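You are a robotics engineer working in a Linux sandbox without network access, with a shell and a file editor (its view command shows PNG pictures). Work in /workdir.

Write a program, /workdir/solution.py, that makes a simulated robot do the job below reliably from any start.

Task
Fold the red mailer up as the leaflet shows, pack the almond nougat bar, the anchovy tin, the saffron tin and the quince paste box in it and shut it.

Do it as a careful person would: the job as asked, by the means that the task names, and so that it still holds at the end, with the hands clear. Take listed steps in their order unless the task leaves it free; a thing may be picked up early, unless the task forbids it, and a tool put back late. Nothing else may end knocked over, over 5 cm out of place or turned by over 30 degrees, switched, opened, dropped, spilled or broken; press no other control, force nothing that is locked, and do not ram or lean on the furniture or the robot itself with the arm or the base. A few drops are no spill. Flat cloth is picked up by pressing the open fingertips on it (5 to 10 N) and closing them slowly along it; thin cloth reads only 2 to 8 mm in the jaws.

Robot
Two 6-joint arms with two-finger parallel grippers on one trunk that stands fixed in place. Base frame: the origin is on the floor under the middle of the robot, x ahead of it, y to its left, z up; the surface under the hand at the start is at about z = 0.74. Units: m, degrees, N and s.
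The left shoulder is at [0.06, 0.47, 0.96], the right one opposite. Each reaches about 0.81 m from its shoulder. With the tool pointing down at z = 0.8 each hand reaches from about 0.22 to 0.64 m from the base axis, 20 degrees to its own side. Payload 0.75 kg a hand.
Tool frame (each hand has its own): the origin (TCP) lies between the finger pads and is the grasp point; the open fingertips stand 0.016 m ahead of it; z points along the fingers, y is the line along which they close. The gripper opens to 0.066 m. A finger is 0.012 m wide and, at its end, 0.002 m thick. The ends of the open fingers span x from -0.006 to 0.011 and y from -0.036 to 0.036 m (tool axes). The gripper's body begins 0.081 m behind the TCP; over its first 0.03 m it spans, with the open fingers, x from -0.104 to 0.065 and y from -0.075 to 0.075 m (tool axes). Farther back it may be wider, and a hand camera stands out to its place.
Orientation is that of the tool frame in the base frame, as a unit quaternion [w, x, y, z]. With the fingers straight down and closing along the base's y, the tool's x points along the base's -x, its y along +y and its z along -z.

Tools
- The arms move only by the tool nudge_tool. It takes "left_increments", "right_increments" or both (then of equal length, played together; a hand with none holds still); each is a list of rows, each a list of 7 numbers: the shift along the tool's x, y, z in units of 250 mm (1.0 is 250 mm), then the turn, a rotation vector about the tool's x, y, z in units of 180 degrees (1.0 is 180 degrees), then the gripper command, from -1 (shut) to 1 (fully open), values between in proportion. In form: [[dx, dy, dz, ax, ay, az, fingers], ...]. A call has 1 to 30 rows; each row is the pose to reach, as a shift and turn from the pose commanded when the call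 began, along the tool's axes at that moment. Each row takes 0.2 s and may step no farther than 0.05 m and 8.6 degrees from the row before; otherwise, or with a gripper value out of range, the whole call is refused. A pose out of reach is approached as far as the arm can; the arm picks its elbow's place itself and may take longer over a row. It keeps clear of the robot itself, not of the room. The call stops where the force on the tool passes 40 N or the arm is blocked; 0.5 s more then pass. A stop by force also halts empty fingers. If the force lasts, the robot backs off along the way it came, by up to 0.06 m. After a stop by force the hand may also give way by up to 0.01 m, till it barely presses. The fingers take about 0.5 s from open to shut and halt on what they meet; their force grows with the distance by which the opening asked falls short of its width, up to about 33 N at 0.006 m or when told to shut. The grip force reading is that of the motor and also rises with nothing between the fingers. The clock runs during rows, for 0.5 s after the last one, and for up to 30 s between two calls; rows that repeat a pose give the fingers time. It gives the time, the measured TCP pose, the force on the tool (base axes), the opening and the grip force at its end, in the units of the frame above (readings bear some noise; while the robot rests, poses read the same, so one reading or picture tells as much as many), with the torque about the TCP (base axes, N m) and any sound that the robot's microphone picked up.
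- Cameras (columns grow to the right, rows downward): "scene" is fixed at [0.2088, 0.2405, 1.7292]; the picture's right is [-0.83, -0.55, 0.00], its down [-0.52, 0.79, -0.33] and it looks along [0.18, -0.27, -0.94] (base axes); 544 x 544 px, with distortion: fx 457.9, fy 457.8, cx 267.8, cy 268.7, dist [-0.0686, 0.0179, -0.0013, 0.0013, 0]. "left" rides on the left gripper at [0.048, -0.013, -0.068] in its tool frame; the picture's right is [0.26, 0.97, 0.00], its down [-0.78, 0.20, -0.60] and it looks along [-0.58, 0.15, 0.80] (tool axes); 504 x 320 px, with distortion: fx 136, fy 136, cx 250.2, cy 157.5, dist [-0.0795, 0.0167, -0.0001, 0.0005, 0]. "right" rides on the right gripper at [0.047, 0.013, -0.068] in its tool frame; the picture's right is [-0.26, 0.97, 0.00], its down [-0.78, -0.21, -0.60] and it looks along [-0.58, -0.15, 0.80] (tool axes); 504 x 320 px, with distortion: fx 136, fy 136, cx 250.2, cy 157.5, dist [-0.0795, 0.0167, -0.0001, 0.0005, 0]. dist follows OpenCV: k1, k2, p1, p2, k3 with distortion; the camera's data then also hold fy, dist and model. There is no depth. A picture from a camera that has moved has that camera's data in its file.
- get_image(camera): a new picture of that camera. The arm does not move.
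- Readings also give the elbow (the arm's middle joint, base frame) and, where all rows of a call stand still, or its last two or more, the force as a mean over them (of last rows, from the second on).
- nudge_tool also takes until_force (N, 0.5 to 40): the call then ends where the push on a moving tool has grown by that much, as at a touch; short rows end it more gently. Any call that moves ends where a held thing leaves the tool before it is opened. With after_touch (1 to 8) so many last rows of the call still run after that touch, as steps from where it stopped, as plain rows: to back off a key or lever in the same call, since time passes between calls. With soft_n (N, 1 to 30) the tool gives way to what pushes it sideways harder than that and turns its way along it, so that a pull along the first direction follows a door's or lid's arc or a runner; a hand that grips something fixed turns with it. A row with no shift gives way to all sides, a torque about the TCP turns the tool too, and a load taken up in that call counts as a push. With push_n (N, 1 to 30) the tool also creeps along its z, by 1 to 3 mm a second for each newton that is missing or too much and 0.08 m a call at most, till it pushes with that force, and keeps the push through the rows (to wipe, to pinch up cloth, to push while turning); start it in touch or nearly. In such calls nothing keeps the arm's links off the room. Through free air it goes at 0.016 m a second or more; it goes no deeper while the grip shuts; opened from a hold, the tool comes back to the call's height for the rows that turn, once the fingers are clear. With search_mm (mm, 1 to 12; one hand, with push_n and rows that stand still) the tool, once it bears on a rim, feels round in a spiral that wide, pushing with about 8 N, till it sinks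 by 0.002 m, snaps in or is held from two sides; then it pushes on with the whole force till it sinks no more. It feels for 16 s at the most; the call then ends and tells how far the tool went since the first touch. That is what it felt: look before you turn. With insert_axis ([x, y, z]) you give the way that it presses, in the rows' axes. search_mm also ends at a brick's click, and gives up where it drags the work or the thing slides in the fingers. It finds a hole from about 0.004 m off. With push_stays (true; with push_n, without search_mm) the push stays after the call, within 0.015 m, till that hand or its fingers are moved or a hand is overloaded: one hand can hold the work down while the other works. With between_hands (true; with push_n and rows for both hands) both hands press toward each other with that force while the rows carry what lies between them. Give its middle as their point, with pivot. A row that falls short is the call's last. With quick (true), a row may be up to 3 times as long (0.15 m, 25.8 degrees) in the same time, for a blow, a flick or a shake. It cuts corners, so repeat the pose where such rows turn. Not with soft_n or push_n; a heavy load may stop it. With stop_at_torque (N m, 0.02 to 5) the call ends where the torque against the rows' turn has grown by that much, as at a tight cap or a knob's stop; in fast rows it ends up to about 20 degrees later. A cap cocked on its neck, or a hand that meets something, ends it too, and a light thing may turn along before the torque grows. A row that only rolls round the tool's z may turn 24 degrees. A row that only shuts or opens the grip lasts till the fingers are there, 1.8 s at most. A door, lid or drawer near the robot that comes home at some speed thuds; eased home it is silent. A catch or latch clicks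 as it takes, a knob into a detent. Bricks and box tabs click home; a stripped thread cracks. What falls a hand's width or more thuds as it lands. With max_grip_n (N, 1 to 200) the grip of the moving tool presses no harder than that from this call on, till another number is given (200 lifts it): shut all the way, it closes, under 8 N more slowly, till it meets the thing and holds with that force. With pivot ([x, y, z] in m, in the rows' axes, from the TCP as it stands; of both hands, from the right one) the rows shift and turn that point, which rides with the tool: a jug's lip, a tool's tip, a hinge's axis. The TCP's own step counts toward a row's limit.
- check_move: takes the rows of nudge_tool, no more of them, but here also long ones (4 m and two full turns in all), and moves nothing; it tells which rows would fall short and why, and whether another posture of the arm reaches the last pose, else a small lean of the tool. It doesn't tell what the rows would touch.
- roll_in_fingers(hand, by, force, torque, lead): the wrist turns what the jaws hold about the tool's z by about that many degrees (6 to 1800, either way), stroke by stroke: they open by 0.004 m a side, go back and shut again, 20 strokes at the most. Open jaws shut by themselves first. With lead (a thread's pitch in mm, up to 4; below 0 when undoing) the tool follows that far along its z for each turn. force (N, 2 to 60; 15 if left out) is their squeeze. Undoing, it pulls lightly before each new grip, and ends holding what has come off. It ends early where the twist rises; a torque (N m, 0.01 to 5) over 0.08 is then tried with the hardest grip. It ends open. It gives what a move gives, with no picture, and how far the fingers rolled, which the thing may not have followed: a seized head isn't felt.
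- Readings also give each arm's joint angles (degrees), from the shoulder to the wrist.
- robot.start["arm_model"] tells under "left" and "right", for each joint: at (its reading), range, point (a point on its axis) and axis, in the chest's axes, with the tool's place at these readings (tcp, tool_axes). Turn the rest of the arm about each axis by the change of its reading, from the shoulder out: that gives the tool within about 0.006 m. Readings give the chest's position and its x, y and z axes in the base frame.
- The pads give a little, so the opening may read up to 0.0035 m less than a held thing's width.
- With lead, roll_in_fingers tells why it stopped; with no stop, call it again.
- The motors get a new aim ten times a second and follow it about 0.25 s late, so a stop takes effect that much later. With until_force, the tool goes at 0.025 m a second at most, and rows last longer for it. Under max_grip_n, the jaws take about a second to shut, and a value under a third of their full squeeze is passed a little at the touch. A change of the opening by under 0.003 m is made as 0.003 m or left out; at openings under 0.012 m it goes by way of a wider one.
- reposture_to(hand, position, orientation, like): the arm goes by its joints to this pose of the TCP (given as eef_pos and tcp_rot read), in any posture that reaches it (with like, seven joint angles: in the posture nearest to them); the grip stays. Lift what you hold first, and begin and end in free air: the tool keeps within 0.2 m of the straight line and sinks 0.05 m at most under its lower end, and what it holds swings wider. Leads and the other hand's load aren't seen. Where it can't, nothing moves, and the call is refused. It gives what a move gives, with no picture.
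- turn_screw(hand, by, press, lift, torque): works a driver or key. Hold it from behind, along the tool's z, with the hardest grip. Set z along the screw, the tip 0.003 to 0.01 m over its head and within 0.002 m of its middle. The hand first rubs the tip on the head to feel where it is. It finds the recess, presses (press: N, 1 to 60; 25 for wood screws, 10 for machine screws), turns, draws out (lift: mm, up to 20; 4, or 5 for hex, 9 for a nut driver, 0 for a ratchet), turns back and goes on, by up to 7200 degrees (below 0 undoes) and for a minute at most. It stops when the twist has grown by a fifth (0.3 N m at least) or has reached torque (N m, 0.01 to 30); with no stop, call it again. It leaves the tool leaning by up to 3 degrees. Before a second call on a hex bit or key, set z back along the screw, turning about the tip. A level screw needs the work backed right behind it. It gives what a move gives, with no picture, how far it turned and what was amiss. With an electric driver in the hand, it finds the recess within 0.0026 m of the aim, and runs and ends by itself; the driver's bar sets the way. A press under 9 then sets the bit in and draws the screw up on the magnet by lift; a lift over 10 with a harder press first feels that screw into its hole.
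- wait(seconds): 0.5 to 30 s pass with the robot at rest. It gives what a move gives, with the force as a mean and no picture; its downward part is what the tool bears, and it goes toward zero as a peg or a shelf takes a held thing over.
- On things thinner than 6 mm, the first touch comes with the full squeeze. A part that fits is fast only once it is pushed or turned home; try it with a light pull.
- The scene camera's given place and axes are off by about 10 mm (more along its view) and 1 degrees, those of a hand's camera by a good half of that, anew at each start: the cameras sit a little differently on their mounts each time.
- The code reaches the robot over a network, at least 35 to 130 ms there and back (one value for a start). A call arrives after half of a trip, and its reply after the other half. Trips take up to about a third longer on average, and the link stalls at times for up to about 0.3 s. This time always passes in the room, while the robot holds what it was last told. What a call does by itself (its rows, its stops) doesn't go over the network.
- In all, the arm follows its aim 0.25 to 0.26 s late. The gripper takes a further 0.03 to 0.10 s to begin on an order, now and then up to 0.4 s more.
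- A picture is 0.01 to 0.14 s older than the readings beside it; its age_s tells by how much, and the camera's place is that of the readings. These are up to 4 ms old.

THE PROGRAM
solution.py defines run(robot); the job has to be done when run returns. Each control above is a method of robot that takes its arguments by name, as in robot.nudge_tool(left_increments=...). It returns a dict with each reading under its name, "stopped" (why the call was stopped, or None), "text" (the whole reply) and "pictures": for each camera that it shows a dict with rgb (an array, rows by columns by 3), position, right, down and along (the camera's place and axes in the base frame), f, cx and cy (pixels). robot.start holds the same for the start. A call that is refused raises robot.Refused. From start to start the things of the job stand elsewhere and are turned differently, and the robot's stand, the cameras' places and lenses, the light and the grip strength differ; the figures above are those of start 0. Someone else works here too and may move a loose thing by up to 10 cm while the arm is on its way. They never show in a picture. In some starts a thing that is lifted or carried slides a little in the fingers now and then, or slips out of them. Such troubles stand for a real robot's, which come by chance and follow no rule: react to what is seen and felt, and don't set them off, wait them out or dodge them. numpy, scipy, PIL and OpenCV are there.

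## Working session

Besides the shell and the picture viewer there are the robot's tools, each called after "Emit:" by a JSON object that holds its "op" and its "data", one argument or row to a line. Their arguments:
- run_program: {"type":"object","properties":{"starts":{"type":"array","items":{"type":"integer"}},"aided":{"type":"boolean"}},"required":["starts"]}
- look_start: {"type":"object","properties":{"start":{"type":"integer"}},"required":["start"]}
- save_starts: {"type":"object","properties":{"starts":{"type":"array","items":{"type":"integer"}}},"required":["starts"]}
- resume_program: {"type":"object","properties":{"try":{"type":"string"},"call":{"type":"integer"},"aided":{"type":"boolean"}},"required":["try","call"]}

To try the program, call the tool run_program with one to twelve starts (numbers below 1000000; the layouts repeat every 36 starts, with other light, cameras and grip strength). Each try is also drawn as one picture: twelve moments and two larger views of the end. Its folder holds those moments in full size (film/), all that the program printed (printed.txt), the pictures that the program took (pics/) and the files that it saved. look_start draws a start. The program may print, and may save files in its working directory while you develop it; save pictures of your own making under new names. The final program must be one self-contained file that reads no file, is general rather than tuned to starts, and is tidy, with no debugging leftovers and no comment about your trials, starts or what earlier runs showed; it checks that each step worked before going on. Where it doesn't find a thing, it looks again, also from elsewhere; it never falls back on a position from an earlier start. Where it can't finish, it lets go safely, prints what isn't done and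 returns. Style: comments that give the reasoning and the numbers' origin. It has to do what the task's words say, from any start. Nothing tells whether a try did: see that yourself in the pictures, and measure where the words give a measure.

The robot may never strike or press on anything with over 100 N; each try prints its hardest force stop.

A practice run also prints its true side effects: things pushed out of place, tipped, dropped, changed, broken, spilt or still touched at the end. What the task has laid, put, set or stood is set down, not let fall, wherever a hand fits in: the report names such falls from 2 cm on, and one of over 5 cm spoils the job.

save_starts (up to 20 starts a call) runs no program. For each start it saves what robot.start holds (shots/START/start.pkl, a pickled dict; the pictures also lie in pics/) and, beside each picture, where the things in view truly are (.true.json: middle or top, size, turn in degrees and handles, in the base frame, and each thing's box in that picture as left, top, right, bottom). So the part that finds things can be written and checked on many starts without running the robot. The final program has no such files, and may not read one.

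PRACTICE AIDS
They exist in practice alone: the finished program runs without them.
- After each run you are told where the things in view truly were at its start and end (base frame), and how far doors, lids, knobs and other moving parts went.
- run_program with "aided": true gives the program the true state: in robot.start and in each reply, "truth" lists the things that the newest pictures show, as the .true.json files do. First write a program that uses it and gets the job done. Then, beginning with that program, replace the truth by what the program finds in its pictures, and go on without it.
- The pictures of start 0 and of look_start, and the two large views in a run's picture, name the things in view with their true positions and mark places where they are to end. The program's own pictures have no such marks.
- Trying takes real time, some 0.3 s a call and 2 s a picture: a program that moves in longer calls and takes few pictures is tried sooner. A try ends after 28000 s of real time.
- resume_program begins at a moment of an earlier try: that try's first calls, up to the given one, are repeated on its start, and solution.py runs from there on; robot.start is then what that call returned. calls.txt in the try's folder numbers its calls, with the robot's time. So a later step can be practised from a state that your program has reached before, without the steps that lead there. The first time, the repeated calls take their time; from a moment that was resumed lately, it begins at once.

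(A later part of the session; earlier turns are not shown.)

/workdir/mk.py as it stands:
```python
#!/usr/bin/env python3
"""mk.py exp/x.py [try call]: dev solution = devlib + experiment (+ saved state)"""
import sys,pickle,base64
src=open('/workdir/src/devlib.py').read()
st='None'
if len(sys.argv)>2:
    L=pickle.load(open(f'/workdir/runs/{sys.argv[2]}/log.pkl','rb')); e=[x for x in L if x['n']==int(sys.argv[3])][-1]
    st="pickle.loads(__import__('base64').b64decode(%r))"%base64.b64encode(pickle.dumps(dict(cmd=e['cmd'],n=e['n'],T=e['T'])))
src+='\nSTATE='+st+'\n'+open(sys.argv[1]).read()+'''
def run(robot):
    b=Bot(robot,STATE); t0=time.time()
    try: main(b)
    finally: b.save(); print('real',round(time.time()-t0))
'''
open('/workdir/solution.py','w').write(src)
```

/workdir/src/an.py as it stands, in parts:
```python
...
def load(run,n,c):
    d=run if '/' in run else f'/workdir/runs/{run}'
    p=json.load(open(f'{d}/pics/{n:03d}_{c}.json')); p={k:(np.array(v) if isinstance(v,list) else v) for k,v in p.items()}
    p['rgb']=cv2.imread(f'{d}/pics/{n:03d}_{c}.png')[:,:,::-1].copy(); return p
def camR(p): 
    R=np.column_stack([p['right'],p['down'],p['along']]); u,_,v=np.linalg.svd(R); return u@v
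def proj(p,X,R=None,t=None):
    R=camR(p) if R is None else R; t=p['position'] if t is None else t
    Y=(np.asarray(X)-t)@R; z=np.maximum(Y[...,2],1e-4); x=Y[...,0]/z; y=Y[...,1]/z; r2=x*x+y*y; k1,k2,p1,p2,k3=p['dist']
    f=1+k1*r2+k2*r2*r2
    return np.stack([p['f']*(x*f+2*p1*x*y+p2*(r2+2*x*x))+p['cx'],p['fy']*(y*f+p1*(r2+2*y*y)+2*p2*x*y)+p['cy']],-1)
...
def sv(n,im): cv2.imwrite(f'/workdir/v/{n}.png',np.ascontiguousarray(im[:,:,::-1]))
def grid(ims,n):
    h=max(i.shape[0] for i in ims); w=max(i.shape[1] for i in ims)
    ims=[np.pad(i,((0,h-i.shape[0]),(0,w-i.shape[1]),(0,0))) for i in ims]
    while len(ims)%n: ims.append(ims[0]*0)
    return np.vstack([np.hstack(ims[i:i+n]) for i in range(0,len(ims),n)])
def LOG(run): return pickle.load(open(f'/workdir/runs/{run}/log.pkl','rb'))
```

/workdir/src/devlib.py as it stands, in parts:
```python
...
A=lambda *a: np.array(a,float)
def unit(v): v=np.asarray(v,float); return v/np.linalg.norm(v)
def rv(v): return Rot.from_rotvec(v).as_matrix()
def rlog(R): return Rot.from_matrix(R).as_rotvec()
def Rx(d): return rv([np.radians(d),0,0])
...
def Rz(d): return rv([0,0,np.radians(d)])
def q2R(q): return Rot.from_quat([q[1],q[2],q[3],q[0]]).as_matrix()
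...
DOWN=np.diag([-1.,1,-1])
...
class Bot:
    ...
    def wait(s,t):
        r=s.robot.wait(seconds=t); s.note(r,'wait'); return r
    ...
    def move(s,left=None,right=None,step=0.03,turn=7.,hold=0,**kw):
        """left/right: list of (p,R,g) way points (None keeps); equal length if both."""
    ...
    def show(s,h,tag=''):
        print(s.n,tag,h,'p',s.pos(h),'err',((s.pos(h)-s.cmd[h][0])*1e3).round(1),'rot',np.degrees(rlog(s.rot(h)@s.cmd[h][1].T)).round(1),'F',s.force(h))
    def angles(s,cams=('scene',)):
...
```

View /workdir/v/a.png

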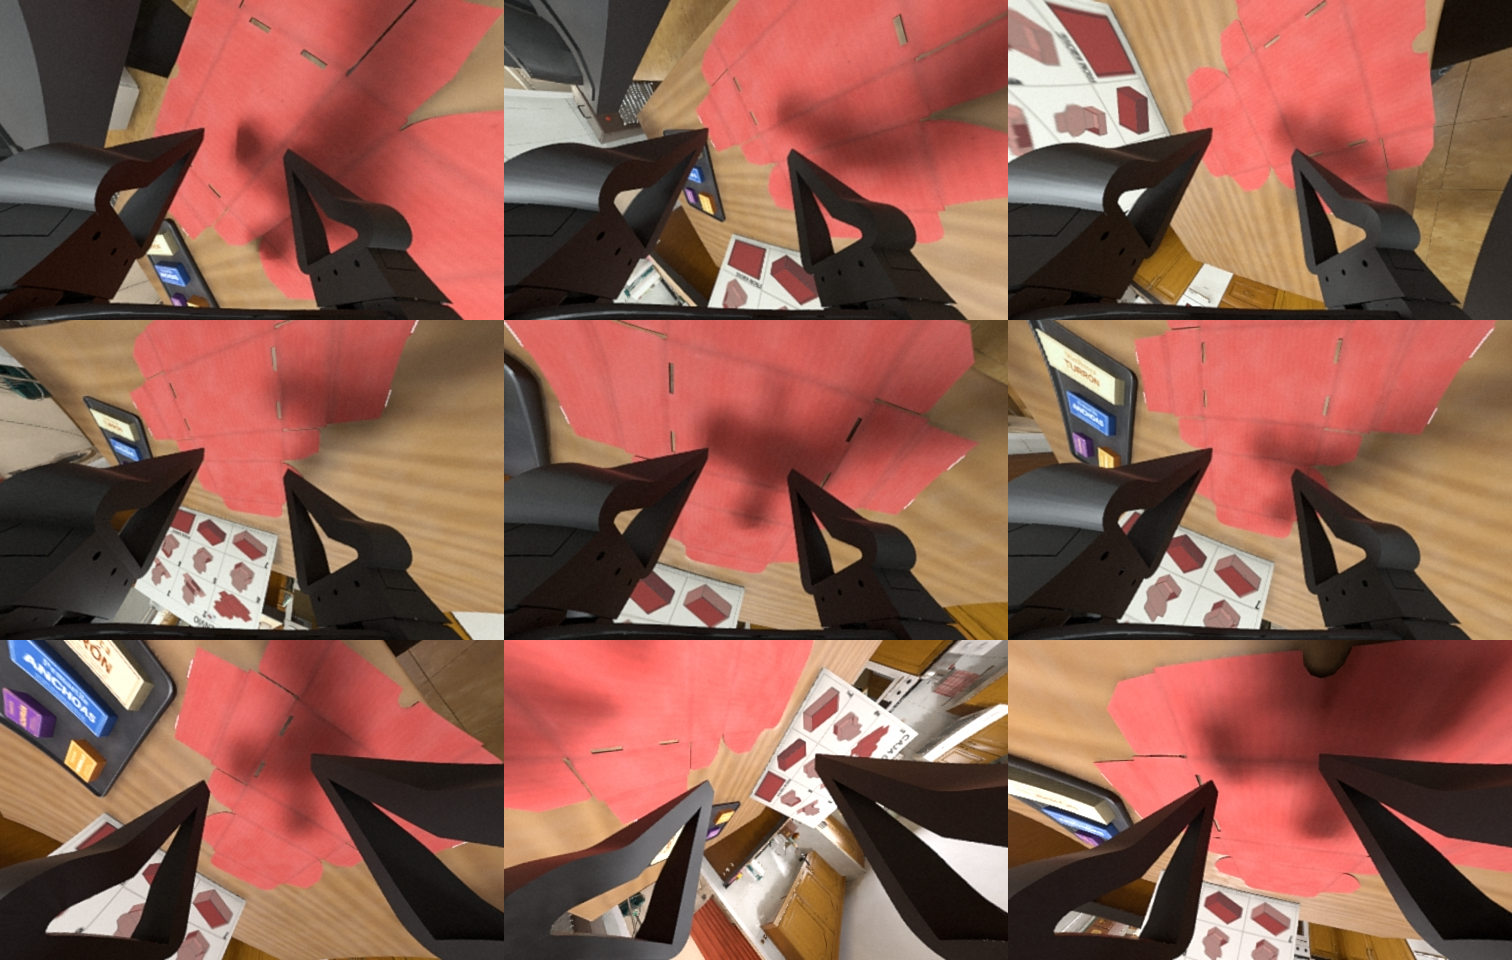

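View /workdir/v/b.png

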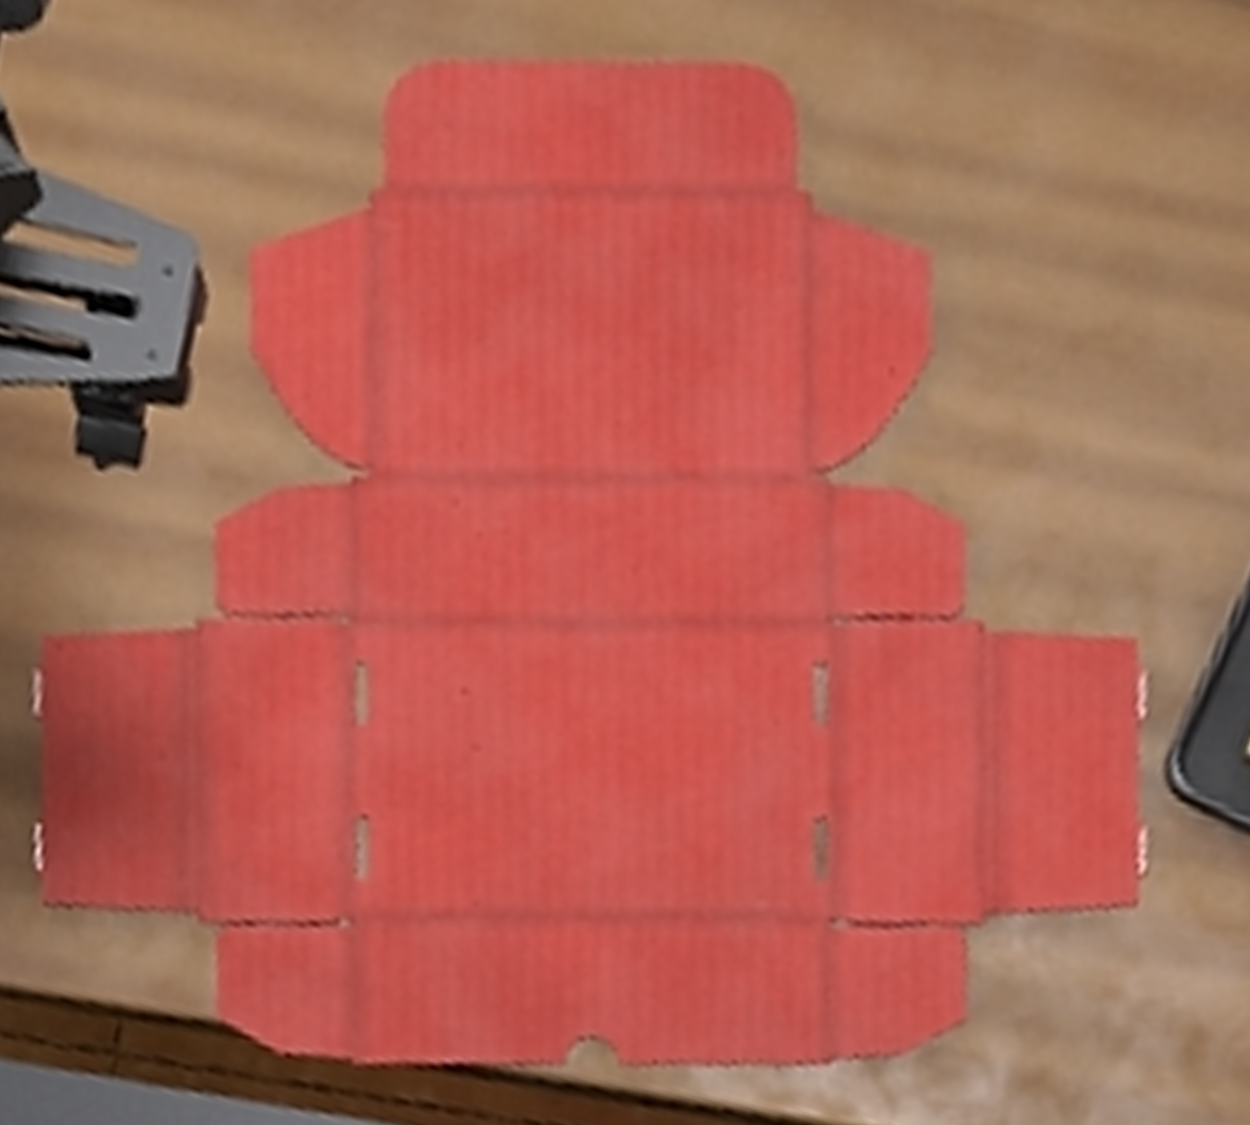

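```bash
cd /workdir
cat >> src/devlib.py <<'E'
class Kin:
    def __init__(s,start,h):
        m=start['arm_model'][h]; k=[0,1,3,4,5,6]; c=np.array(start['chest position'])
        s.at=np.radians(np.array(m['at'])[k]); s.lim=np.radians(np.array(m['range'])[k]); s.pt=np.array(m['point'])[k]+c
        s.ax=np.array([unit(m['axis'][i]) for i in k]); s.tcp=np.array(m['tcp'])+c; u,_,v=np.linalg.svd(np.array(m['tool_axes']).T); s.R=u@v
    def fk(s,q):
        R=np.eye(3); t=np.zeros(3); P=[]; X=[]
        for i in range(6):
            P.append(R@s.pt[i]+t); X.append(R@s.ax[i]); Q=rv(s.ax[i]*(q[i]-s.at[i])); t=t+R@(s.pt[i]-Q@s.pt[i]); R=R@Q
        p=R@s.tcp+t; P=np.array(P); X=np.array(X)
        return p,R@s.R,np.vstack([np.cross(X,p-P).T,X.T]),P
    def ik(s,p,R,q,lim=True):
        q=q.copy()
        for _ in range(60):
            a,B,J,_=s.fk(q); e=np.r_[p-a,0.3*rlog(R@B.T)]
            if np.linalg.norm(e)<1e-5: break
            J[3:]*=0.3; d=J.T@np.linalg.solve(J@J.T+1e-5*np.eye(6),e); q+=d*min(1,0.4/np.abs(d).max())
            if lim: q=np.clip(q,s.lim[:,0],s.lim[:,1])
        return q,np.linalg.norm(e)
def jq(r,h): return np.radians(np.array(r[h+'_joint angles'])[[0,1,3,4,5,6]])
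E
python3 - <<'E'
import sys; sys.path.insert(0,'/workdir/src')
from an import *
L=LOG('004_start5'); K=Kin(L[0]['r'],'left')
for e in L[1:30]:
    if e['kind']!='move': continue
    r=e['r']; q=jq(r,'left'); p,R,J,_=K.fk(q)
    qm,_=K.ik(np.array(r['left_eef_pos']),q2R(r['left_tcp_rot']),q); qc,_=K.ik(*e['cmd']['left'][:2],q)
    tau=J.T@np.r_[r['left_wrist_force'],r['left_wrist_torque']]
    print(((p-r['left_eef_pos'])*1e3).round(1),'dq',np.degrees(qc-qm).round(2),'tau',tau.round(2))
E
cat > exp/e2.py <<'E'
def main(b):
    m=b.T['red mailer']; c=A(m['centre'][0],m['centre'][1],0.74); M=Rz(m['yaw']+90)
    P=lambda x,y,z: c+M@A(x,y,z)
    RL=M@Rx(-25)@DOWN; RR=M@Rz(90)@DOWN
    tip=lambda p,R: p-R[:,2]*0.016
    b.move(left=(tip(P(0.02,0.06,.03),RL),RL,-1),right=(tip(P(-.135,-0.075,.06),RR),RR,-1),step=.04,turn=8)
    for z in (.01,0,-.005,-.01,-.015,-.02):
        b.move(left=(tip(P(0.02,0.06,z),RL),RL,-1),right=(tip(P(-.135,-0.075,z),RR),RR,-1),step=.01); b.show('left',z); b.show('right',z)
    b.angles(('scene','right','left'))
E
python3 mk.py exp/e2.py
```

```text
[-0.2 -0.3  0.7] dq [-0.29  0.8  -1.04 -0.15  0.63 -0.43] tau [ 1.84  2.66  5.06 -0.27  4.64  0.16]
[-0.   0.2 -0.3] dq [ 0.29  0.42 -0.84  0.13  0.45 -0.15] tau [-1.02  0.55  2.53  0.38  1.13 -0.01]
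[0.4 0.3 0.4] dq [-0.24  0.43 -0.32 -0.19 -0.2  -0.52] tau [ 2.68  1.69  4.78 -0.27  3.91  0.09]
[ 0.2  0.3 -0.2] dq [ 0.14 -0.89  0.4  -0.25  0.03 -0.41] tau [-1.18 -0.25 -4.1   0.49 -2.92  0.13]
[-0.5 -0.5  0.1] dq [ 0.37 -0.55 -0.85 -0.65  0.3   0.72] tau [-0.87  2.84  1.8  -0.27  0.29 -0.08]
[-0.2 -0.6  0.6] dq [ 0.39  0.7  -0.83 -0.37  0.09 -0.39] tau [-0.74  0.41  3.49  0.1   2.15  0.17]
[0.3 0.1 0.4] dq [-0.23 -0.61  0.3  -0.56 -0.22  0.22] tau [-0.42  0.32 -2.67  0.23 -1.88  0.1 ]
[-0.6 -0.1 -0.2] dq [ 0.25  0.58 -0.44 -0.15 -0.22  0.52] tau [ 0.48  1.27  4.55 -0.08  2.87 -0.12]
[-0.3 -0.1  0.3] dq [-0.41 -0.37  0.2  -0.68  0.16  0.18] tau [-0.27  0.37 -2.74  0.64 -1.33  0.06]
[-0.4 -0.2 -0.3] dq [ 0.22  0.6  -0.59 -0.02  0.08  0.39] tau [-1.49  1.39  4.43  0.09  2.8  -0.12]
[-0.3 -0.2  0.5] dq [-0.3   0.69 -0.64 -0.17  0.18 -0.07] tau [0.88 0.77 4.07 0.07 2.68 0.12]
[ 0.2 -0.3 -0.2] dq [-0.37 -0.62  0.15 -0.51  0.46 -0.46] tau [-0.67  0.11 -3.49  0.4  -2.77  0.12]
[ 0.3 -0.1  0.1] dq [-0.28 -0.79  0.36 -0.28 -0.17  0.88] tau [-1.04  0.07 -3.49  0.21 -2.5  -0.12]
[-0.2 -0.2  0.3] dq [ 0.19  0.6  -0.63 -0.26 -0.03  0.16] tau [ 0.44  1.45  4.7  -0.6   3.2  -0.12]
```

Emit:
{"op": "run_program", "data": {
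  "starts": [5],
  "aided": true
}}

```text
start 5: the program ran to its end; ended at 9 s after 10 calls; force stops 0; side effects: parcel is still touched; picture: runs/005_start5/film.png
truly, at the start (base frame, m): red mailer middle [0.344, 0.061, 0.741], turned -80.0 degrees; almond nougat bar middle [0.395, -0.266, 0.752], turned 75.0 degrees; red mailer inside top [0.348, 0.061, 0.743], turned -80.0 degrees; anchovy tin middle [0.47, -0.287, 0.752], turned 75.0 degrees; saffron tin middle [0.555, -0.354, 0.752], turned 165.0 degrees; quince paste box middle [0.577, -0.273, 0.752], turned 165.0 degrees; red mailer back wall middle [0.431, 0.075, 0.741], turned to -0.0 degrees (shut 90.0, open 0.0); red mailer front wall middle [0.258, 0.046, 0.741], turned to 0.0 degrees (shut 90.0, open 0.0); red mailer right outer wall middle [0.365, -0.065, 0.741], turned to -0.0 degrees (shut 90.0, open 0.0); red mailer right back ear middle [0.45, -0.044, 0.741], turned to 0.0 degrees (shut 90.0, open 0.0); red mailer right front ear middle [0.279, -0.073, 0.741], turned to -0.0 degrees (shut 90.0, open 0.0); red mailer left outer wall middle [0.323, 0.186, 0.741], turned to -0.0 degrees (shut 90.0, open 0.0); black treats tray middle [0.489, -0.292, 0.746], turned 75.0 degrees; red mailer right wall top middle [0.371, -0.097, 0.741], turned to 0.0 degrees (shut 90.0, open 0.0); red mailer left back ear middle [0.41, 0.194, 0.741], turned to 0.0 degrees (shut 90.0, open 0.0); red mailer left front ear middle [0.239, 0.166, 0.741], turned to -0.0 degrees (shut 90.0, open 0.0)
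truly, at the end (base frame, m): red mailer middle [0.348, 0.056, 0.741], turned -80.0 degrees; almond nougat bar middle [0.395, -0.266, 0.752], turned 75.0 degrees; red mailer inside top [0.352, 0.056, 0.743], turned -80.0 degrees; anchovy tin middle [0.47, -0.287, 0.752], turned 75.0 degrees; saffron tin middle [0.555, -0.354, 0.752], turned 165.0 degrees; quince paste box middle [0.577, -0.273, 0.752], turned 165.0 degrees; red mailer right front ear middle [0.283, -0.078, 0.742], turned to 0.0 degrees (shut 90.0, open 0.0); red mailer left outer wall middle [0.327, 0.181, 0.742], turned to 0.0 degrees (shut 90.0, open 0.0); red mailer front wall middle [0.261, 0.041, 0.742], turned to 0.0 degrees (shut 90.0, open 0.0); red mailer left back ear middle [0.413, 0.19, 0.742], turned to 0.0 degrees (shut 90.0, open 0.0); red mailer back wall middle [0.435, 0.07, 0.741], turned to 0.0 degrees (shut 90.0, open 0.0); red mailer left wall top middle [0.321, 0.213, 0.742], turned to -0.0 degrees (shut 90.0, open 0.0); red mailer left front ear middle [0.242, 0.161, 0.742], turned to 0.0 degrees (shut 90.0, open 0.0); red mailer left inner wall middle [0.316, 0.245, 0.742], turned to -0.0 degrees (shut 90.0, open 0.0); red mailer right outer wall middle [0.369, -0.07, 0.742], turned to 0.0 degrees (shut 90.0, open 0.0); red mailer right wall top middle [0.375, -0.102, 0.742], turned to 0.0 degrees (shut 90.0, open 0.0)
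truly, parts that move: red mailer back wall turns from 90 (shut) to 0 (open) degrees: -0 at the start, -0 to -0 on the way, 0 at the end; red mailer front wall turns from 90 (shut) to 0 (open) degrees: 0 at the start, 0 to 0 on the way, 0 at the end; red mailer right outer wall turns from 90 (shut) to 0 (open) degrees: -0 at the start, -0 to -0 on the way, 0 at the end; red mailer right back ear turns from 90 (shut) to 0 (open) degrees: 0 at the start, 0 to 0 on the way, 0 at the end; red mailer right front ear turns from 90 (shut) to 0 (open) degrees: -0 at the start, -0 to -0 on the way, 0 at the end; red mailer left outer wall turns from 90 (shut) to 0 (open) degrees: -0 at the start, -0 to -0 on the way, 0 at the end; red mailer right wall top turns from 90 (shut) to 0 (open) degrees: 0 at the start, 0 to 0 on the way, 0 at the end; red mailer left back ear turns from 90 (shut) to 0 (open) degrees: 0 at the start, 0 to 0 on the way, 0 at the end
2 0.01 left p [0.3521 0.1249 0.7717] err [-0.  -5.3  7.2] rot [-1.1 -0.4 -0.1] F [-0.1 -1.6  4.7]
2 0.01 right p [ 0.2294 -0.0368  0.7681] err [ 5.3 -0.5  2.1] rot [ 0.1 -0.8 -0.5] F [0.7 1.3 3.3]
  extra 3 {'right hand out of reach, approached as far as the arm can': "row 1 (row 1: the arm would meet the robot's body; short by 0.004 m and 0.0 degrees)"}
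3 0 left p [0.3516 0.1254 0.7613] err [-0.5 -4.8  6.8] rot [-0.8 -0.2 -0.1] F [-1.1 -0.2  4.9]
3 0 right p [ 0.2293 -0.0373  0.7625] err [ 5.2 -1.   6.5] rot [-0.  -0.7 -0.3] F [-1.  -2.6  6.5]
  extra 4 {'right hand out of reach, approached as far as the arm can': "row 1 (row 1: the arm would meet the robot's body; short by 0.005 m and 0.0 degrees)"}
4 -0.005 left p [0.3517 0.1253 0.7581] err [-0.4 -4.9  8.6] rot [-1.1 -0.2 -0.1] F [-2.9  1.1  7.5]
4 -0.005 right p [ 0.2293 -0.0373  0.7624] err [ 5.2 -1.  11.4] rot [-0.  -0.7 -0.3] F [-0.6 -2.8  6.5]
  extra 5 {'right hand out of reach, approached as far as the arm can': "row 1 (row 1: the arm would meet the robot's body; short by 0.005 m and 0.0 degrees)"}
5 -0.01 left p [0.3526 0.1243 0.7578] err [ 0.5 -5.9 13.3] rot [-1.5 -0.5 -0. ] F [-6.   5.6 17.3]
5 -0.01 right p [ 0.2293 -0.0373  0.7623] err [ 5.2 -1.  16.3] rot [-0.  -0.7 -0.3] F [-1.  -2.4  7.1]
  extra 6 {'right hand out of reach, approached as far as the arm can': "row 1 (row 1: the arm would meet the robot's body; short by 0.005 m and 0.0 degrees)"}
6 -0.015 left p [0.3538 0.1228 0.7577] err [ 1.7 -7.4 18.2] rot [-2.  -0.6  0.1] F [-9.5  9.8 23.9]
6 -0.015 right p [ 0.2293 -0.0373  0.7623] err [ 5.2 -1.  21.3] rot [-0.  -0.7 -0.3] F [-0.6 -1.9  6.5]
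  extra 7 {'right hand out of reach, approached as far as the arm can': "row 1 (row 1: the arm would meet the robot's body; short by 0.005 m and 0.0 degrees)"}
7 -0.02 left p [0.3551 0.1215 0.7576] err [ 3.  -8.7 23.1] rot [-2.4 -0.9  0. ] F [-13.5  14.9  31. ]
7 -0.02 right p [ 0.2293 -0.0373  0.7622] err [ 5.2 -1.  26.2] rot [-0.  -0.7 -0.3] F [-0.6 -1.7  7.6]
10 t 9.0 box [0.348, 0.056, 0.741] -80.0 0 {}
real 52
```

```bash
cd /workdir; cat > exp/e3.py <<'E'
def main(b):
    m=b.T['red mailer']; c=A(m['centre'][0],m['centre'][1],0.74); M=Rz(m['yaw']+90)
    P=lambda x,y,z: c+M@A(x,y,z)
    RL=M@Rx(-45)@DOWN; RR=M@DOWN
    tip=lambda p,R,y=0: p-R@A(0,y,0.016)
    L=lambda x,y,z,R=RL: (tip(P(x,y,z),R),R,-1)
    b.move(left=L(0.085,0.17,.03),right=(tip(P(0,-0.03,.04),RR),RR,-1),step=.04,turn=8)
    b.move(left=L(0.085,0.17,-.006),right=(tip(P(0,-0.03,-.008),RR),RR,-1),step=.01); b.show('left'); b.show('right'); b.angles(('left',))
    b.move(left=L(0.085,0.138,-.006),step=.005); b.show('left'); b.angles(('left',))
    def arc(a,r): return L(0.085,0.095+r*np.cos(np.radians(a)),r*np.sin(np.radians(a)))
    for aa in ((5,10,15,20,25,30),(40,50,60,70,80,90),(100,110,120,130)):
        b.move(left=[arc(a,0.043) for a in aa],step=.01); b.show('left'); b.angles(('left',))
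    b.move(left=[arc(130,.043),arc(90,.08),arc(60,.1)]); b.angles(('left',))
    b.wait(5); b.angles(('scene',))
E
python3 mk.py exp/e3.py
cat > pv.py <<'E'
#!/usr/bin/env python3
import sys; sys.path.insert(0,'/workdir/src')
from an import *
run=sorted(os.listdir('/workdir/runs'))[-1] if sys.argv[1]=='.' else sys.argv[1]
L=LOG(run); want=[int(a) for a in sys.argv[2:]]; ims=[]
for e in L[1:]:
    for c,p in e['pics'].items():
        if want and e['n'] not in want: continue
        im=p['rgb'].copy()
        if c=='scene':
            m=e['T'].get('red mailer'); u=proj(p,np.array(m['centre'])+A(0.03,0,.03)) if m else A(272,272)
            x=int(np.clip(u[0]-126,0,544-252)); y=int(np.clip(u[1]-80,0,544-160)); im=cv2.resize(im[y:y+160,x:x+252],None,fx=2,fy=2,interpolation=cv2.INTER_CUBIC)
        cv2.putText(im,f"{e['n']} {c}",(4,16),0,0.55,(255,255,0),2); ims.append(im)
sv('a',grid(ims,3 if len(ims)!=4 else 2))
E
```

```text
(no output)
```

Emit:
{"op": "run_program", "data": {
  "starts": [5],
  "aided": true
}}

```text
start 5: the program ran to its end; ended at 20 s after 15 calls; force stops 1, the hardest at 40 N; side effects: parcel is still touched; picture: runs/006_start5/film.png
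truly, at the start (base frame, m): red mailer middle [0.344, 0.061, 0.741], turned -80.0 degrees; almond nougat bar middle [0.395, -0.266, 0.752], turned 75.0 degrees; red mailer inside top [0.348, 0.061, 0.743], turned -80.0 degrees; anchovy tin middle [0.47, -0.287, 0.752], turned 75.0 degrees; saffron tin middle [0.555, -0.354, 0.752], turned 165.0 degrees; quince paste box middle [0.577, -0.273, 0.752], turned 165.0 degrees; red mailer back wall middle [0.431, 0.075, 0.741], turned to -0.0 degrees (shut 90.0, open 0.0); red mailer front wall middle [0.258, 0.046, 0.741], turned to 0.0 degrees (shut 90.0, open 0.0); red mailer right outer wall middle [0.365, -0.065, 0.741], turned to -0.0 degrees (shut 90.0, open 0.0); red mailer right back ear middle [0.45, -0.044, 0.741], turned to 0.0 degrees (shut 90.0, open 0.0); red mailer right front ear middle [0.279, -0.073, 0.741], turned to -0.0 degrees (shut 90.0, open 0.0); red mailer left outer wall middle [0.323, 0.186, 0.741], turned to -0.0 degrees (shut 90.0, open 0.0); black treats tray middle [0.489, -0.292, 0.746], turned 75.0 degrees; red mailer right wall top middle [0.371, -0.097, 0.741], turned to 0.0 degrees (shut 90.0, open 0.0); red mailer left back ear middle [0.41, 0.194, 0.741], turned to 0.0 degrees (shut 90.0, open 0.0); red mailer left front ear middle [0.239, 0.166, 0.741], turned to -0.0 degrees (shut 90.0, open 0.0)
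truly, at the end (base frame, m): red mailer middle [0.344, 0.055, 0.742], turned -80.0 degrees; almond nougat bar middle [0.395, -0.266, 0.752], turned 75.0 degrees; red mailer inside top [0.348, 0.055, 0.743], turned -80.0 degrees; anchovy tin middle [0.47, -0.287, 0.752], turned 75.0 degrees; saffron tin middle [0.555, -0.354, 0.752], turned 165.0 degrees; quince paste box middle [0.577, -0.273, 0.752], turned 165.0 degrees; red mailer back wall middle [0.431, 0.07, 0.742], turned to -0.0 degrees (shut 90.0, open 0.0); red mailer left back ear middle [0.409, 0.189, 0.742], turned to 0.1 degrees (shut 90.0, open 0.0); red mailer front wall middle [0.257, 0.04, 0.742], turned to 0.0 degrees (shut 90.0, open 0.0); red mailer right outer wall middle [0.366, -0.071, 0.742], turned to 0.0 degrees (shut 90.0, open 0.0); red mailer left wall top middle [0.317, 0.212, 0.742], turned to 0.0 degrees (shut 90.0, open 0.0); red mailer left inner wall middle [0.312, 0.244, 0.742], turned to -0.0 degrees (shut 90.0, open 0.0); red mailer left outer wall middle [0.322, 0.18, 0.742], turned to -0.0 degrees (shut 90.0, open 0.0); red mailer right back ear middle [0.45, -0.05, 0.742], turned to 0.0 degrees (shut 90.0, open 0.0); red mailer right front ear middle [0.279, -0.079, 0.742], turned to 0.0 degrees (shut 90.0, open 0.0); red mailer right wall top middle [0.371, -0.103, 0.742], turned to -0.0 degrees (shut 90.0, open 0.0)
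truly, parts that move: red mailer back wall turns from 90 (shut) to 0 (open) degrees: -0 at the start, -0 to -0 on the way, -0 at the end; red mailer front wall turns from 90 (shut) to 0 (open) degrees: 0 at the start, 0 to 0 on the way, 0 at the end; red mailer right outer wall turns from 90 (shut) to 0 (open) degrees: -0 at the start, -0 to -0 on the way, 0 at the end; red mailer right back ear turns from 90 (shut) to 0 (open) degrees: 0 at the start, 0 to 0 on the way, 0 at the end; red mailer right front ear turns from 90 (shut) to 0 (open) degrees: -0 at the start, -0 to -0 on the way, 0 at the end; red mailer left outer wall turns from 90 (shut) to 0 (open) degrees: -0 at the start, -0 to -0 on the way, -0 at the end; red mailer right wall top turns from 90 (shut) to 0 (open) degrees: 0 at the start, 0 to 0 on the way, -0 at the end; red mailer left back ear turns from 90 (shut) to 0 (open) degrees: 0 at the start, 0 to 0.1 on the way, 0.1 at the end
2  left p [0.3932 0.2504 0.754 ] err [-3.  -3.9  8.7] rot [-1.5  0.1  0.1] F [-13.6   8.2  20.5]
2  right p [0.3537 0.0301 0.7593] err [ 4.5 -1.4 11.3] rot [-0.2 -0.6  0.2] F [ -7.5 -13.7  14.3]
3 t 4.6 box [0.345, 0.062, 0.741] -81.0 0 {}
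STOP 4 stopped in row 4 (left hand): the force on the tool passed its limit at 40 N (the readings are from after the stop); the commanded pose is now the measured one
  extra 4 {'stops so far': '1, the hardest at 40 N', 'stopped in row 4 (left hand)': 'the force on the tool passed its limit at 40 N (the readings are from after the stop); the commanded pose is now the measured one'}
4  left p [0.3943 0.2468 0.7574] err [0. 0. 0.] rot [0. 0. 0.] F [ 0.8 -1.3  5.1]
5 t 6.1 box [0.345, 0.063, 0.741] -81.0 0 {}
  extra 6 {'stops so far': '1, the hardest at 40 N'}
6  left p [0.3988 0.2248 0.7628] err [ -4.    7.7 -10. ] rot [0.9 0.9 0.5] F [ 0.4  0.2 -7. ]
7 t 8.5 box [0.344, 0.055, 0.742] -80.0 0 {}
  extra 8 {'stops so far': '1, the hardest at 40 N'}
8  left p [0.4054 0.1885 0.7838] err [ -3.8   8.  -10.5] rot [1.1 0.8 0.5] F [-3.6  2.6 -4.4]
9 t 10.4 box [0.344, 0.055, 0.742] -80.0 0 {}
  extra 10 {'stops so far': '1, the hardest at 40 N'}
10  left p [0.4128 0.1605 0.78  ] err [-1.2  7.3 -4.3] rot [0.9 0.1 0.3] F [-6.4  5.2  3.8]
11 t 11.9 box [0.344, 0.055, 0.742] -80.0 0 {}
  extra 12 {'stops so far': '1, the hardest at 40 N'}
13 t 13.7 box [0.344, 0.055, 0.742] -80.0 0 {}
15 t 19.4 box [0.344, 0.055, 0.742] -80.0 0 {}
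real 102
```

```bash
cd /workdir; python3 pv.py .
```

```text
(no output)
```

View /workdir/v/a.png

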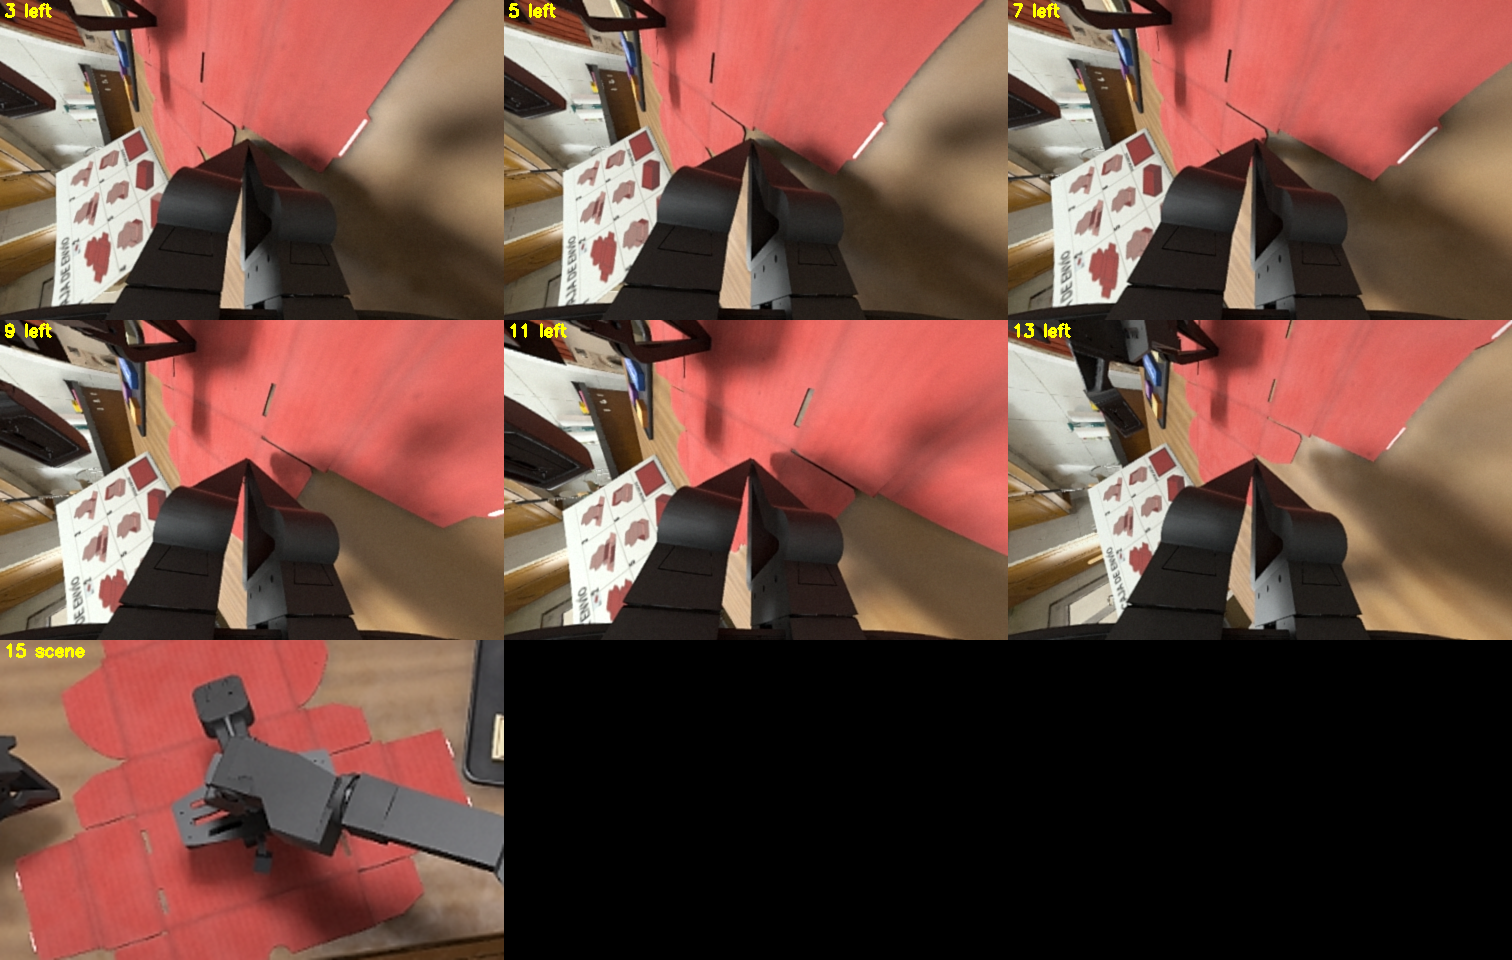

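```bash
cd /workdir
cat > src/vis0.py <<'E'
from an import *
from scipy import ndimage as ndi
from scipy.optimize import least_squares
def half():
    P=[(.283,0),(.283,.064)]+[(.265+.018*np.cos(a),.064+.018*np.sin(a)) for a in np.radians([22,45,68,90])]
    P+=[(.2316,.082),(.2316,.0875),(.2235,.0875),(.207,.136),(.167,.136),(.150,.127),(.134,.115),(.124,.103),(.119,.090),(.116,.095),(.111,.126),(.098,.150),(.064,.150),(.059,.1563),(.0555,.158),(.054,.2195),
        (-.054,.2195),(-.0555,.158),(-.059,.1563),(-.064,.150),(-.098,.150),(-.111,.126),(-.1165,.095),(-.1165,.010),(-.113,.009),(-.108,.005),(-.1065,0)]
    return np.array(P)
def outline(step=.004):
    H=half(); P=np.vstack([H,H[::-1]*[1,-1]]); pts=[];nr=[]
    for a,b in zip(P[:-1],P[1:]):
        l=np.linalg.norm(b-a)
        if l<.008: continue
        n=int(l/step); d=(b-a)/l
        for t in (np.arange(n)+.5)/n: pts.append(a+(b-a)*t); nr.append([d[1],-d[0]])
    return np.array(pts),np.array(nr)
def redness(rgb):
    f=rgb.astype(np.float32)+6; r,g,b=f[...,0],f[...,1],f[...,2]
    return (r-2*g+b)/(r+g+b)*3
def fitcam(p,c,yaw,mask=None,verbose=False):
    pts,nr=outline(); M=Rz(yaw); X=np.c_[pts,np.full(len(pts),.002)]@M.T+A(c[0],c[1],.74); N=np.c_[nr,0*nr[:,0]]@M.T
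    F=cv2.GaussianBlur(redness(p['rgb']),(0,0),.6); V=p['rgb'].max(2).astype(np.float32); R0=camR(p); t0=p['position']; x=np.zeros(6)
    pose=lambda x:(rv(x[:3])@R0,t0+x[3:])
    for rad in (22,16,10,6,4,3,2.5):
        R,t=pose(x); u=proj(p,X,R,t); n=proj(p,X+N*1e-3,R,t)-u; tg=proj(p,X+np.cross(N,[0,0,1])*1e-3,R,t)-u
        m=np.c_[tg[:,1],-tg[:,0]]; m/=np.linalg.norm(m,axis=1)[:,None]+1e-9; m*=np.sign((m*n).sum(1))[:,None]
        s=np.arange(-rad-2,rad+2.01,.5); S=u[:,None]+m[:,None]*s[:,None]
        smp=lambda I:ndi.map_coordinates(I,[S[...,1],S[...,0]],order=1,cval=np.nan)
        f=smp(F); v=smp(V); g=f[:,:-8]-f[:,8:]; ok=(np.minimum(v[:,:-8],v[:,8:])>60)&(f[:,:-8]>.35)&(f[:,8:]<.25)
        g2=f[:,2:-6]-f[:,6:-2]
        g2=np.where(ok,g2,0); g2=np.nan_to_num(g2); k=g2.argmax(1); good=(g2.max(1)>.2)&(((X-t)@R)[:,2]>.03)
        w=np.maximum(g2-0.6*g2.max(1,keepdims=True),0)*(abs(np.arange(g2.shape[1])-k[:,None])<5); d=(w*s[4:-4]).sum(1)/(w.sum(1)+1e-9)
        q=u+m*d[:,None]
        def res(x):
            R,t=pose(x); e=((proj(p,X[good],R,t)-q[good])*m[good]).sum(1); sc=max(.6,rad/5)
            return np.r_[np.sign(e)*np.sqrt(np.log1p((e/sc)**2)),x[:3]/.07,x[3:]/.015]
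        x=least_squares(res,x,x_scale=[.01]*3+[.002]*3,max_nfev=8).x
    R,t=pose(x); e=((proj(p,X,R,t)-q)*m).sum(1)
    return R,t,good,e,q,X
E
python3 - <<'E'
import sys; sys.path.insert(0,'/workdir/src')
from vis0 import *
L=LOG('004_start5'); E=[e for e in L if e['kind']=='pic']; fs=sorted(glob.glob('/workdir/runs/004_start5/pics/*.png'))[3:]
acc=0;W=0;out=[]
for i,(e,f) in enumerate(zip(E,fs)):
    n,h=f.split('/')[-1][:-4].split('_'); p=load('004_start5',int(n),h); r=L[L.index(e)-1]['r'] if 0 else [x for x in L if x['n']==e['n']-1][0]['r']
    R,t,good,er,q,X=fitcam(p,[.344,.061],10)
    Rt=q2R(r[h+'_tcp_rot']); pt=np.array(r[h+'_eef_pos']); dR=R@camR(p).T
    tip=pt+Rt[:,2]*.016; tt=t+dR@(tip-p['position'])
    print(h,good.sum(),'rms %.2f'%np.median(abs(er[good])),'tip err',((tt-tip)*1e3).round(1),'rot base',np.degrees(rlog(dR)).round(1),'rot tool',np.degrees(Rt.T@rlog(dR)).round(1),np.degrees(jq(r,h)).round(0))
    out.append((h,r,p,R,t))
pickle.dump(out,open('/workdir/v/cal5.pkl','wb'))
E
```

```text
left 142 rms 0.26 tip err [-2.4  8.2  5. ] rot base [ 0.3 -1.2  0.4] rot tool [-1.1 -0.5 -0.5] [ 41.  67.  35.  23. 104. -21.]
left 153 rms 0.21 tip err [-15.3 -12.    3.1] rot base [-0.4 -1.  -0.9] rot tool [1.3 0.2 0.5] [ 56.  22. 112. -53.  36. 155.]
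left 191 rms 0.19 tip err [-7.3  8.8  2.6] rot base [ 0.3 -1.1  0.4] rot tool [-1.  -0.8 -0. ] [38. 49. 55. 34. 80. -8.]
left 185 rms 0.24 tip err [-6.   8.3  4.6] rot base [-0.1 -1.  -0.2] rot tool [-0.7 -0.7  0.5] [ 42.  42.  83.  26.  66. -17.]
left 209 rms 0.27 tip err [-14.1  -6.1   7. ] rot base [-0.3 -1.6 -0.4] rot tool [ 1.4 -0.4  0.7] [ 48.  20. 100.  -0.  36. 105.]
left 146 rms 0.17 tip err [-15.6  -4.3   6.1] rot base [-0.5 -1.2 -0.7] rot tool [ 1.1 -0.6  0.8] [48. 32. 96. -5. 34. 81.]
left 238 rms 0.20 tip err [-12.    5.7   5. ] rot base [ 0.1 -1.1 -0.2] rot tool [-0.3 -1.   0.6] [ 37.  15. 106.  21.  48.   9.]
left 194 rms 0.34 tip err [-11.2  -6.7   7.4] rot base [ 0.1 -1.6 -0.4] rot tool [ 1.1 -1.2  0.5] [47. 37. 79.  6. 63. 91.]
left 256 rms 0.20 tip err [-12.1   8.3   0.8] rot base [ 0.1 -0.8 -0.3] rot tool [-0.3 -0.4  0.8] [ 36.  11. 123.  58.  37. -35.]
left 202 rms 0.24 tip err [-13.2  -9.3   5.4] rot base [-0.3 -1.3 -0.5] rot tool [ 1.1 -0.9  0.2] [ 61.  38.  78. -20.  66. 104.]
left 188 rms 0.24 tip err [-11.   -0.7   8. ] rot base [-0.3 -1.2 -0.3] rot tool [ 0.4 -1.2  0.4] [50. 40. 80. 10. 60. 54.]
left 213 rms 0.26 tip err [-3.4  8.   6.2] rot base [ 0.1 -1.  -0.2] rot tool [-0.9 -0.5  0.2] [ 39.  36.  88.  18.  78. -19.]
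left 267 rms 0.24 tip err [-8.8  6.6  6.1] rot base [ 0.3 -1.  -0.1] rot tool [-0.6 -0.9  0.3] [32. 32. 92. 28. 71.  6.]
left 218 rms 0.21 tip err [-11.1   4.6   6.7] rot base [ 0.2 -1.2  0.2] rot tool [-0.3 -1.2  0.1] [36. 38. 70. 21. 73. 28.]
right 259 rms 0.28 tip err [11.9 -1.6 -8.5] rot base [-2.3 -1.9  2. ] rot tool [ 3.3  0.5 -1.4] [57. 54. 42. -3. 95.  6.]
right 221 rms 0.28 tip err [  3.9  -0.9 -15.6] rot base [-2.6 -1.6  2.3] rot tool [ 3.3  1.6 -1. ] [ 42.  69.  24.  23. 103.  -6.]
right 257 rms 0.23 tip err [14.5 -0.1 -7.6] rot base [-1.9 -2.2  3.1] rot tool [ 2.  -0.5 -3.7] [64. 25. 93. -8. 50. 27.]
right 156 rms 0.17 tip err [  8.5  -6.7 -11.3] rot base [-2.6 -1.9  2.8] rot tool [ 3.2 -1.4 -2.6] [51. 48. 59.  6. 76. 40.]
right 167 rms 0.10 tip err [ 8.  -6.3 -1.5] rot base [-2.4 -3.8  2.6] rot tool [-3.5 -2.4 -2.9] [ 80.  41.  82. -50.  69. 161.]
right 150 rms 0.17 tip err [ 7.3 -5.  -0.5] rot base [-2.2 -3.3  1.5] rot tool [-2.4 -2.3 -2.6] [ 73.  42.  70. -52.  63. 148.]
right 208 rms 0.15 tip err [13.7 -5.4 -1.7] rot base [-1.9 -3.   2. ] rot tool [ 1.6 -2.9 -2.4] [ 71.  45.  57. -23.  75.  66.]
right 123 rms 0.13 tip err [ 6.2 -5.8 -8.7] rot base [-2.8 -2.6  2.3] rot tool [ 1.1 -2.6 -3.5] [ 60.  55.  53. -12.  54.  86.]
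right 142 rms 0.11 tip err [  4.2  -0.7 -12.5] rot base [-2.7 -2.   2.9] rot tool [ 2.1 -0.8 -3.8] [54. 41. 80.  9. 36. 52.]
right 162 rms 0.17 tip err [ 6.8  2.2 -9.9] rot base [-2.6 -2.2  2.7] rot tool [ 1.6 -0.3 -4. ] [56. 41. 76. -1. 33. 45.]
right 201 rms 0.20 tip err [12.1 -3.9 -9.2] rot base [-2.2 -1.9  3.1] rot tool [ 3.4 -0.2 -2.5] [56. 50. 62. -0. 78. 17.]
right 222 rms 0.16 tip err [12.6 -6.  -6.3] rot base [-2.1 -2.5  2.7] rot tool [ 2.8 -2.  -2.4] [68. 57. 51. -6. 77. 49.]
right 186 rms 0.18 tip err [  4.8 -12.6  -3.7] rot base [-2.3 -2.9  1.2] rot tool [ 0.2 -3.5 -1.6] [ 66.  71.  12. -16.  94.  95.]
right 160 rms 0.22 tip err [10.  -9.4 -9.5] rot base [-2.9 -2.3  2.9] rot tool [ 3.  -2.6 -2.3] [54. 41. 68.  2. 79. 56.]
```

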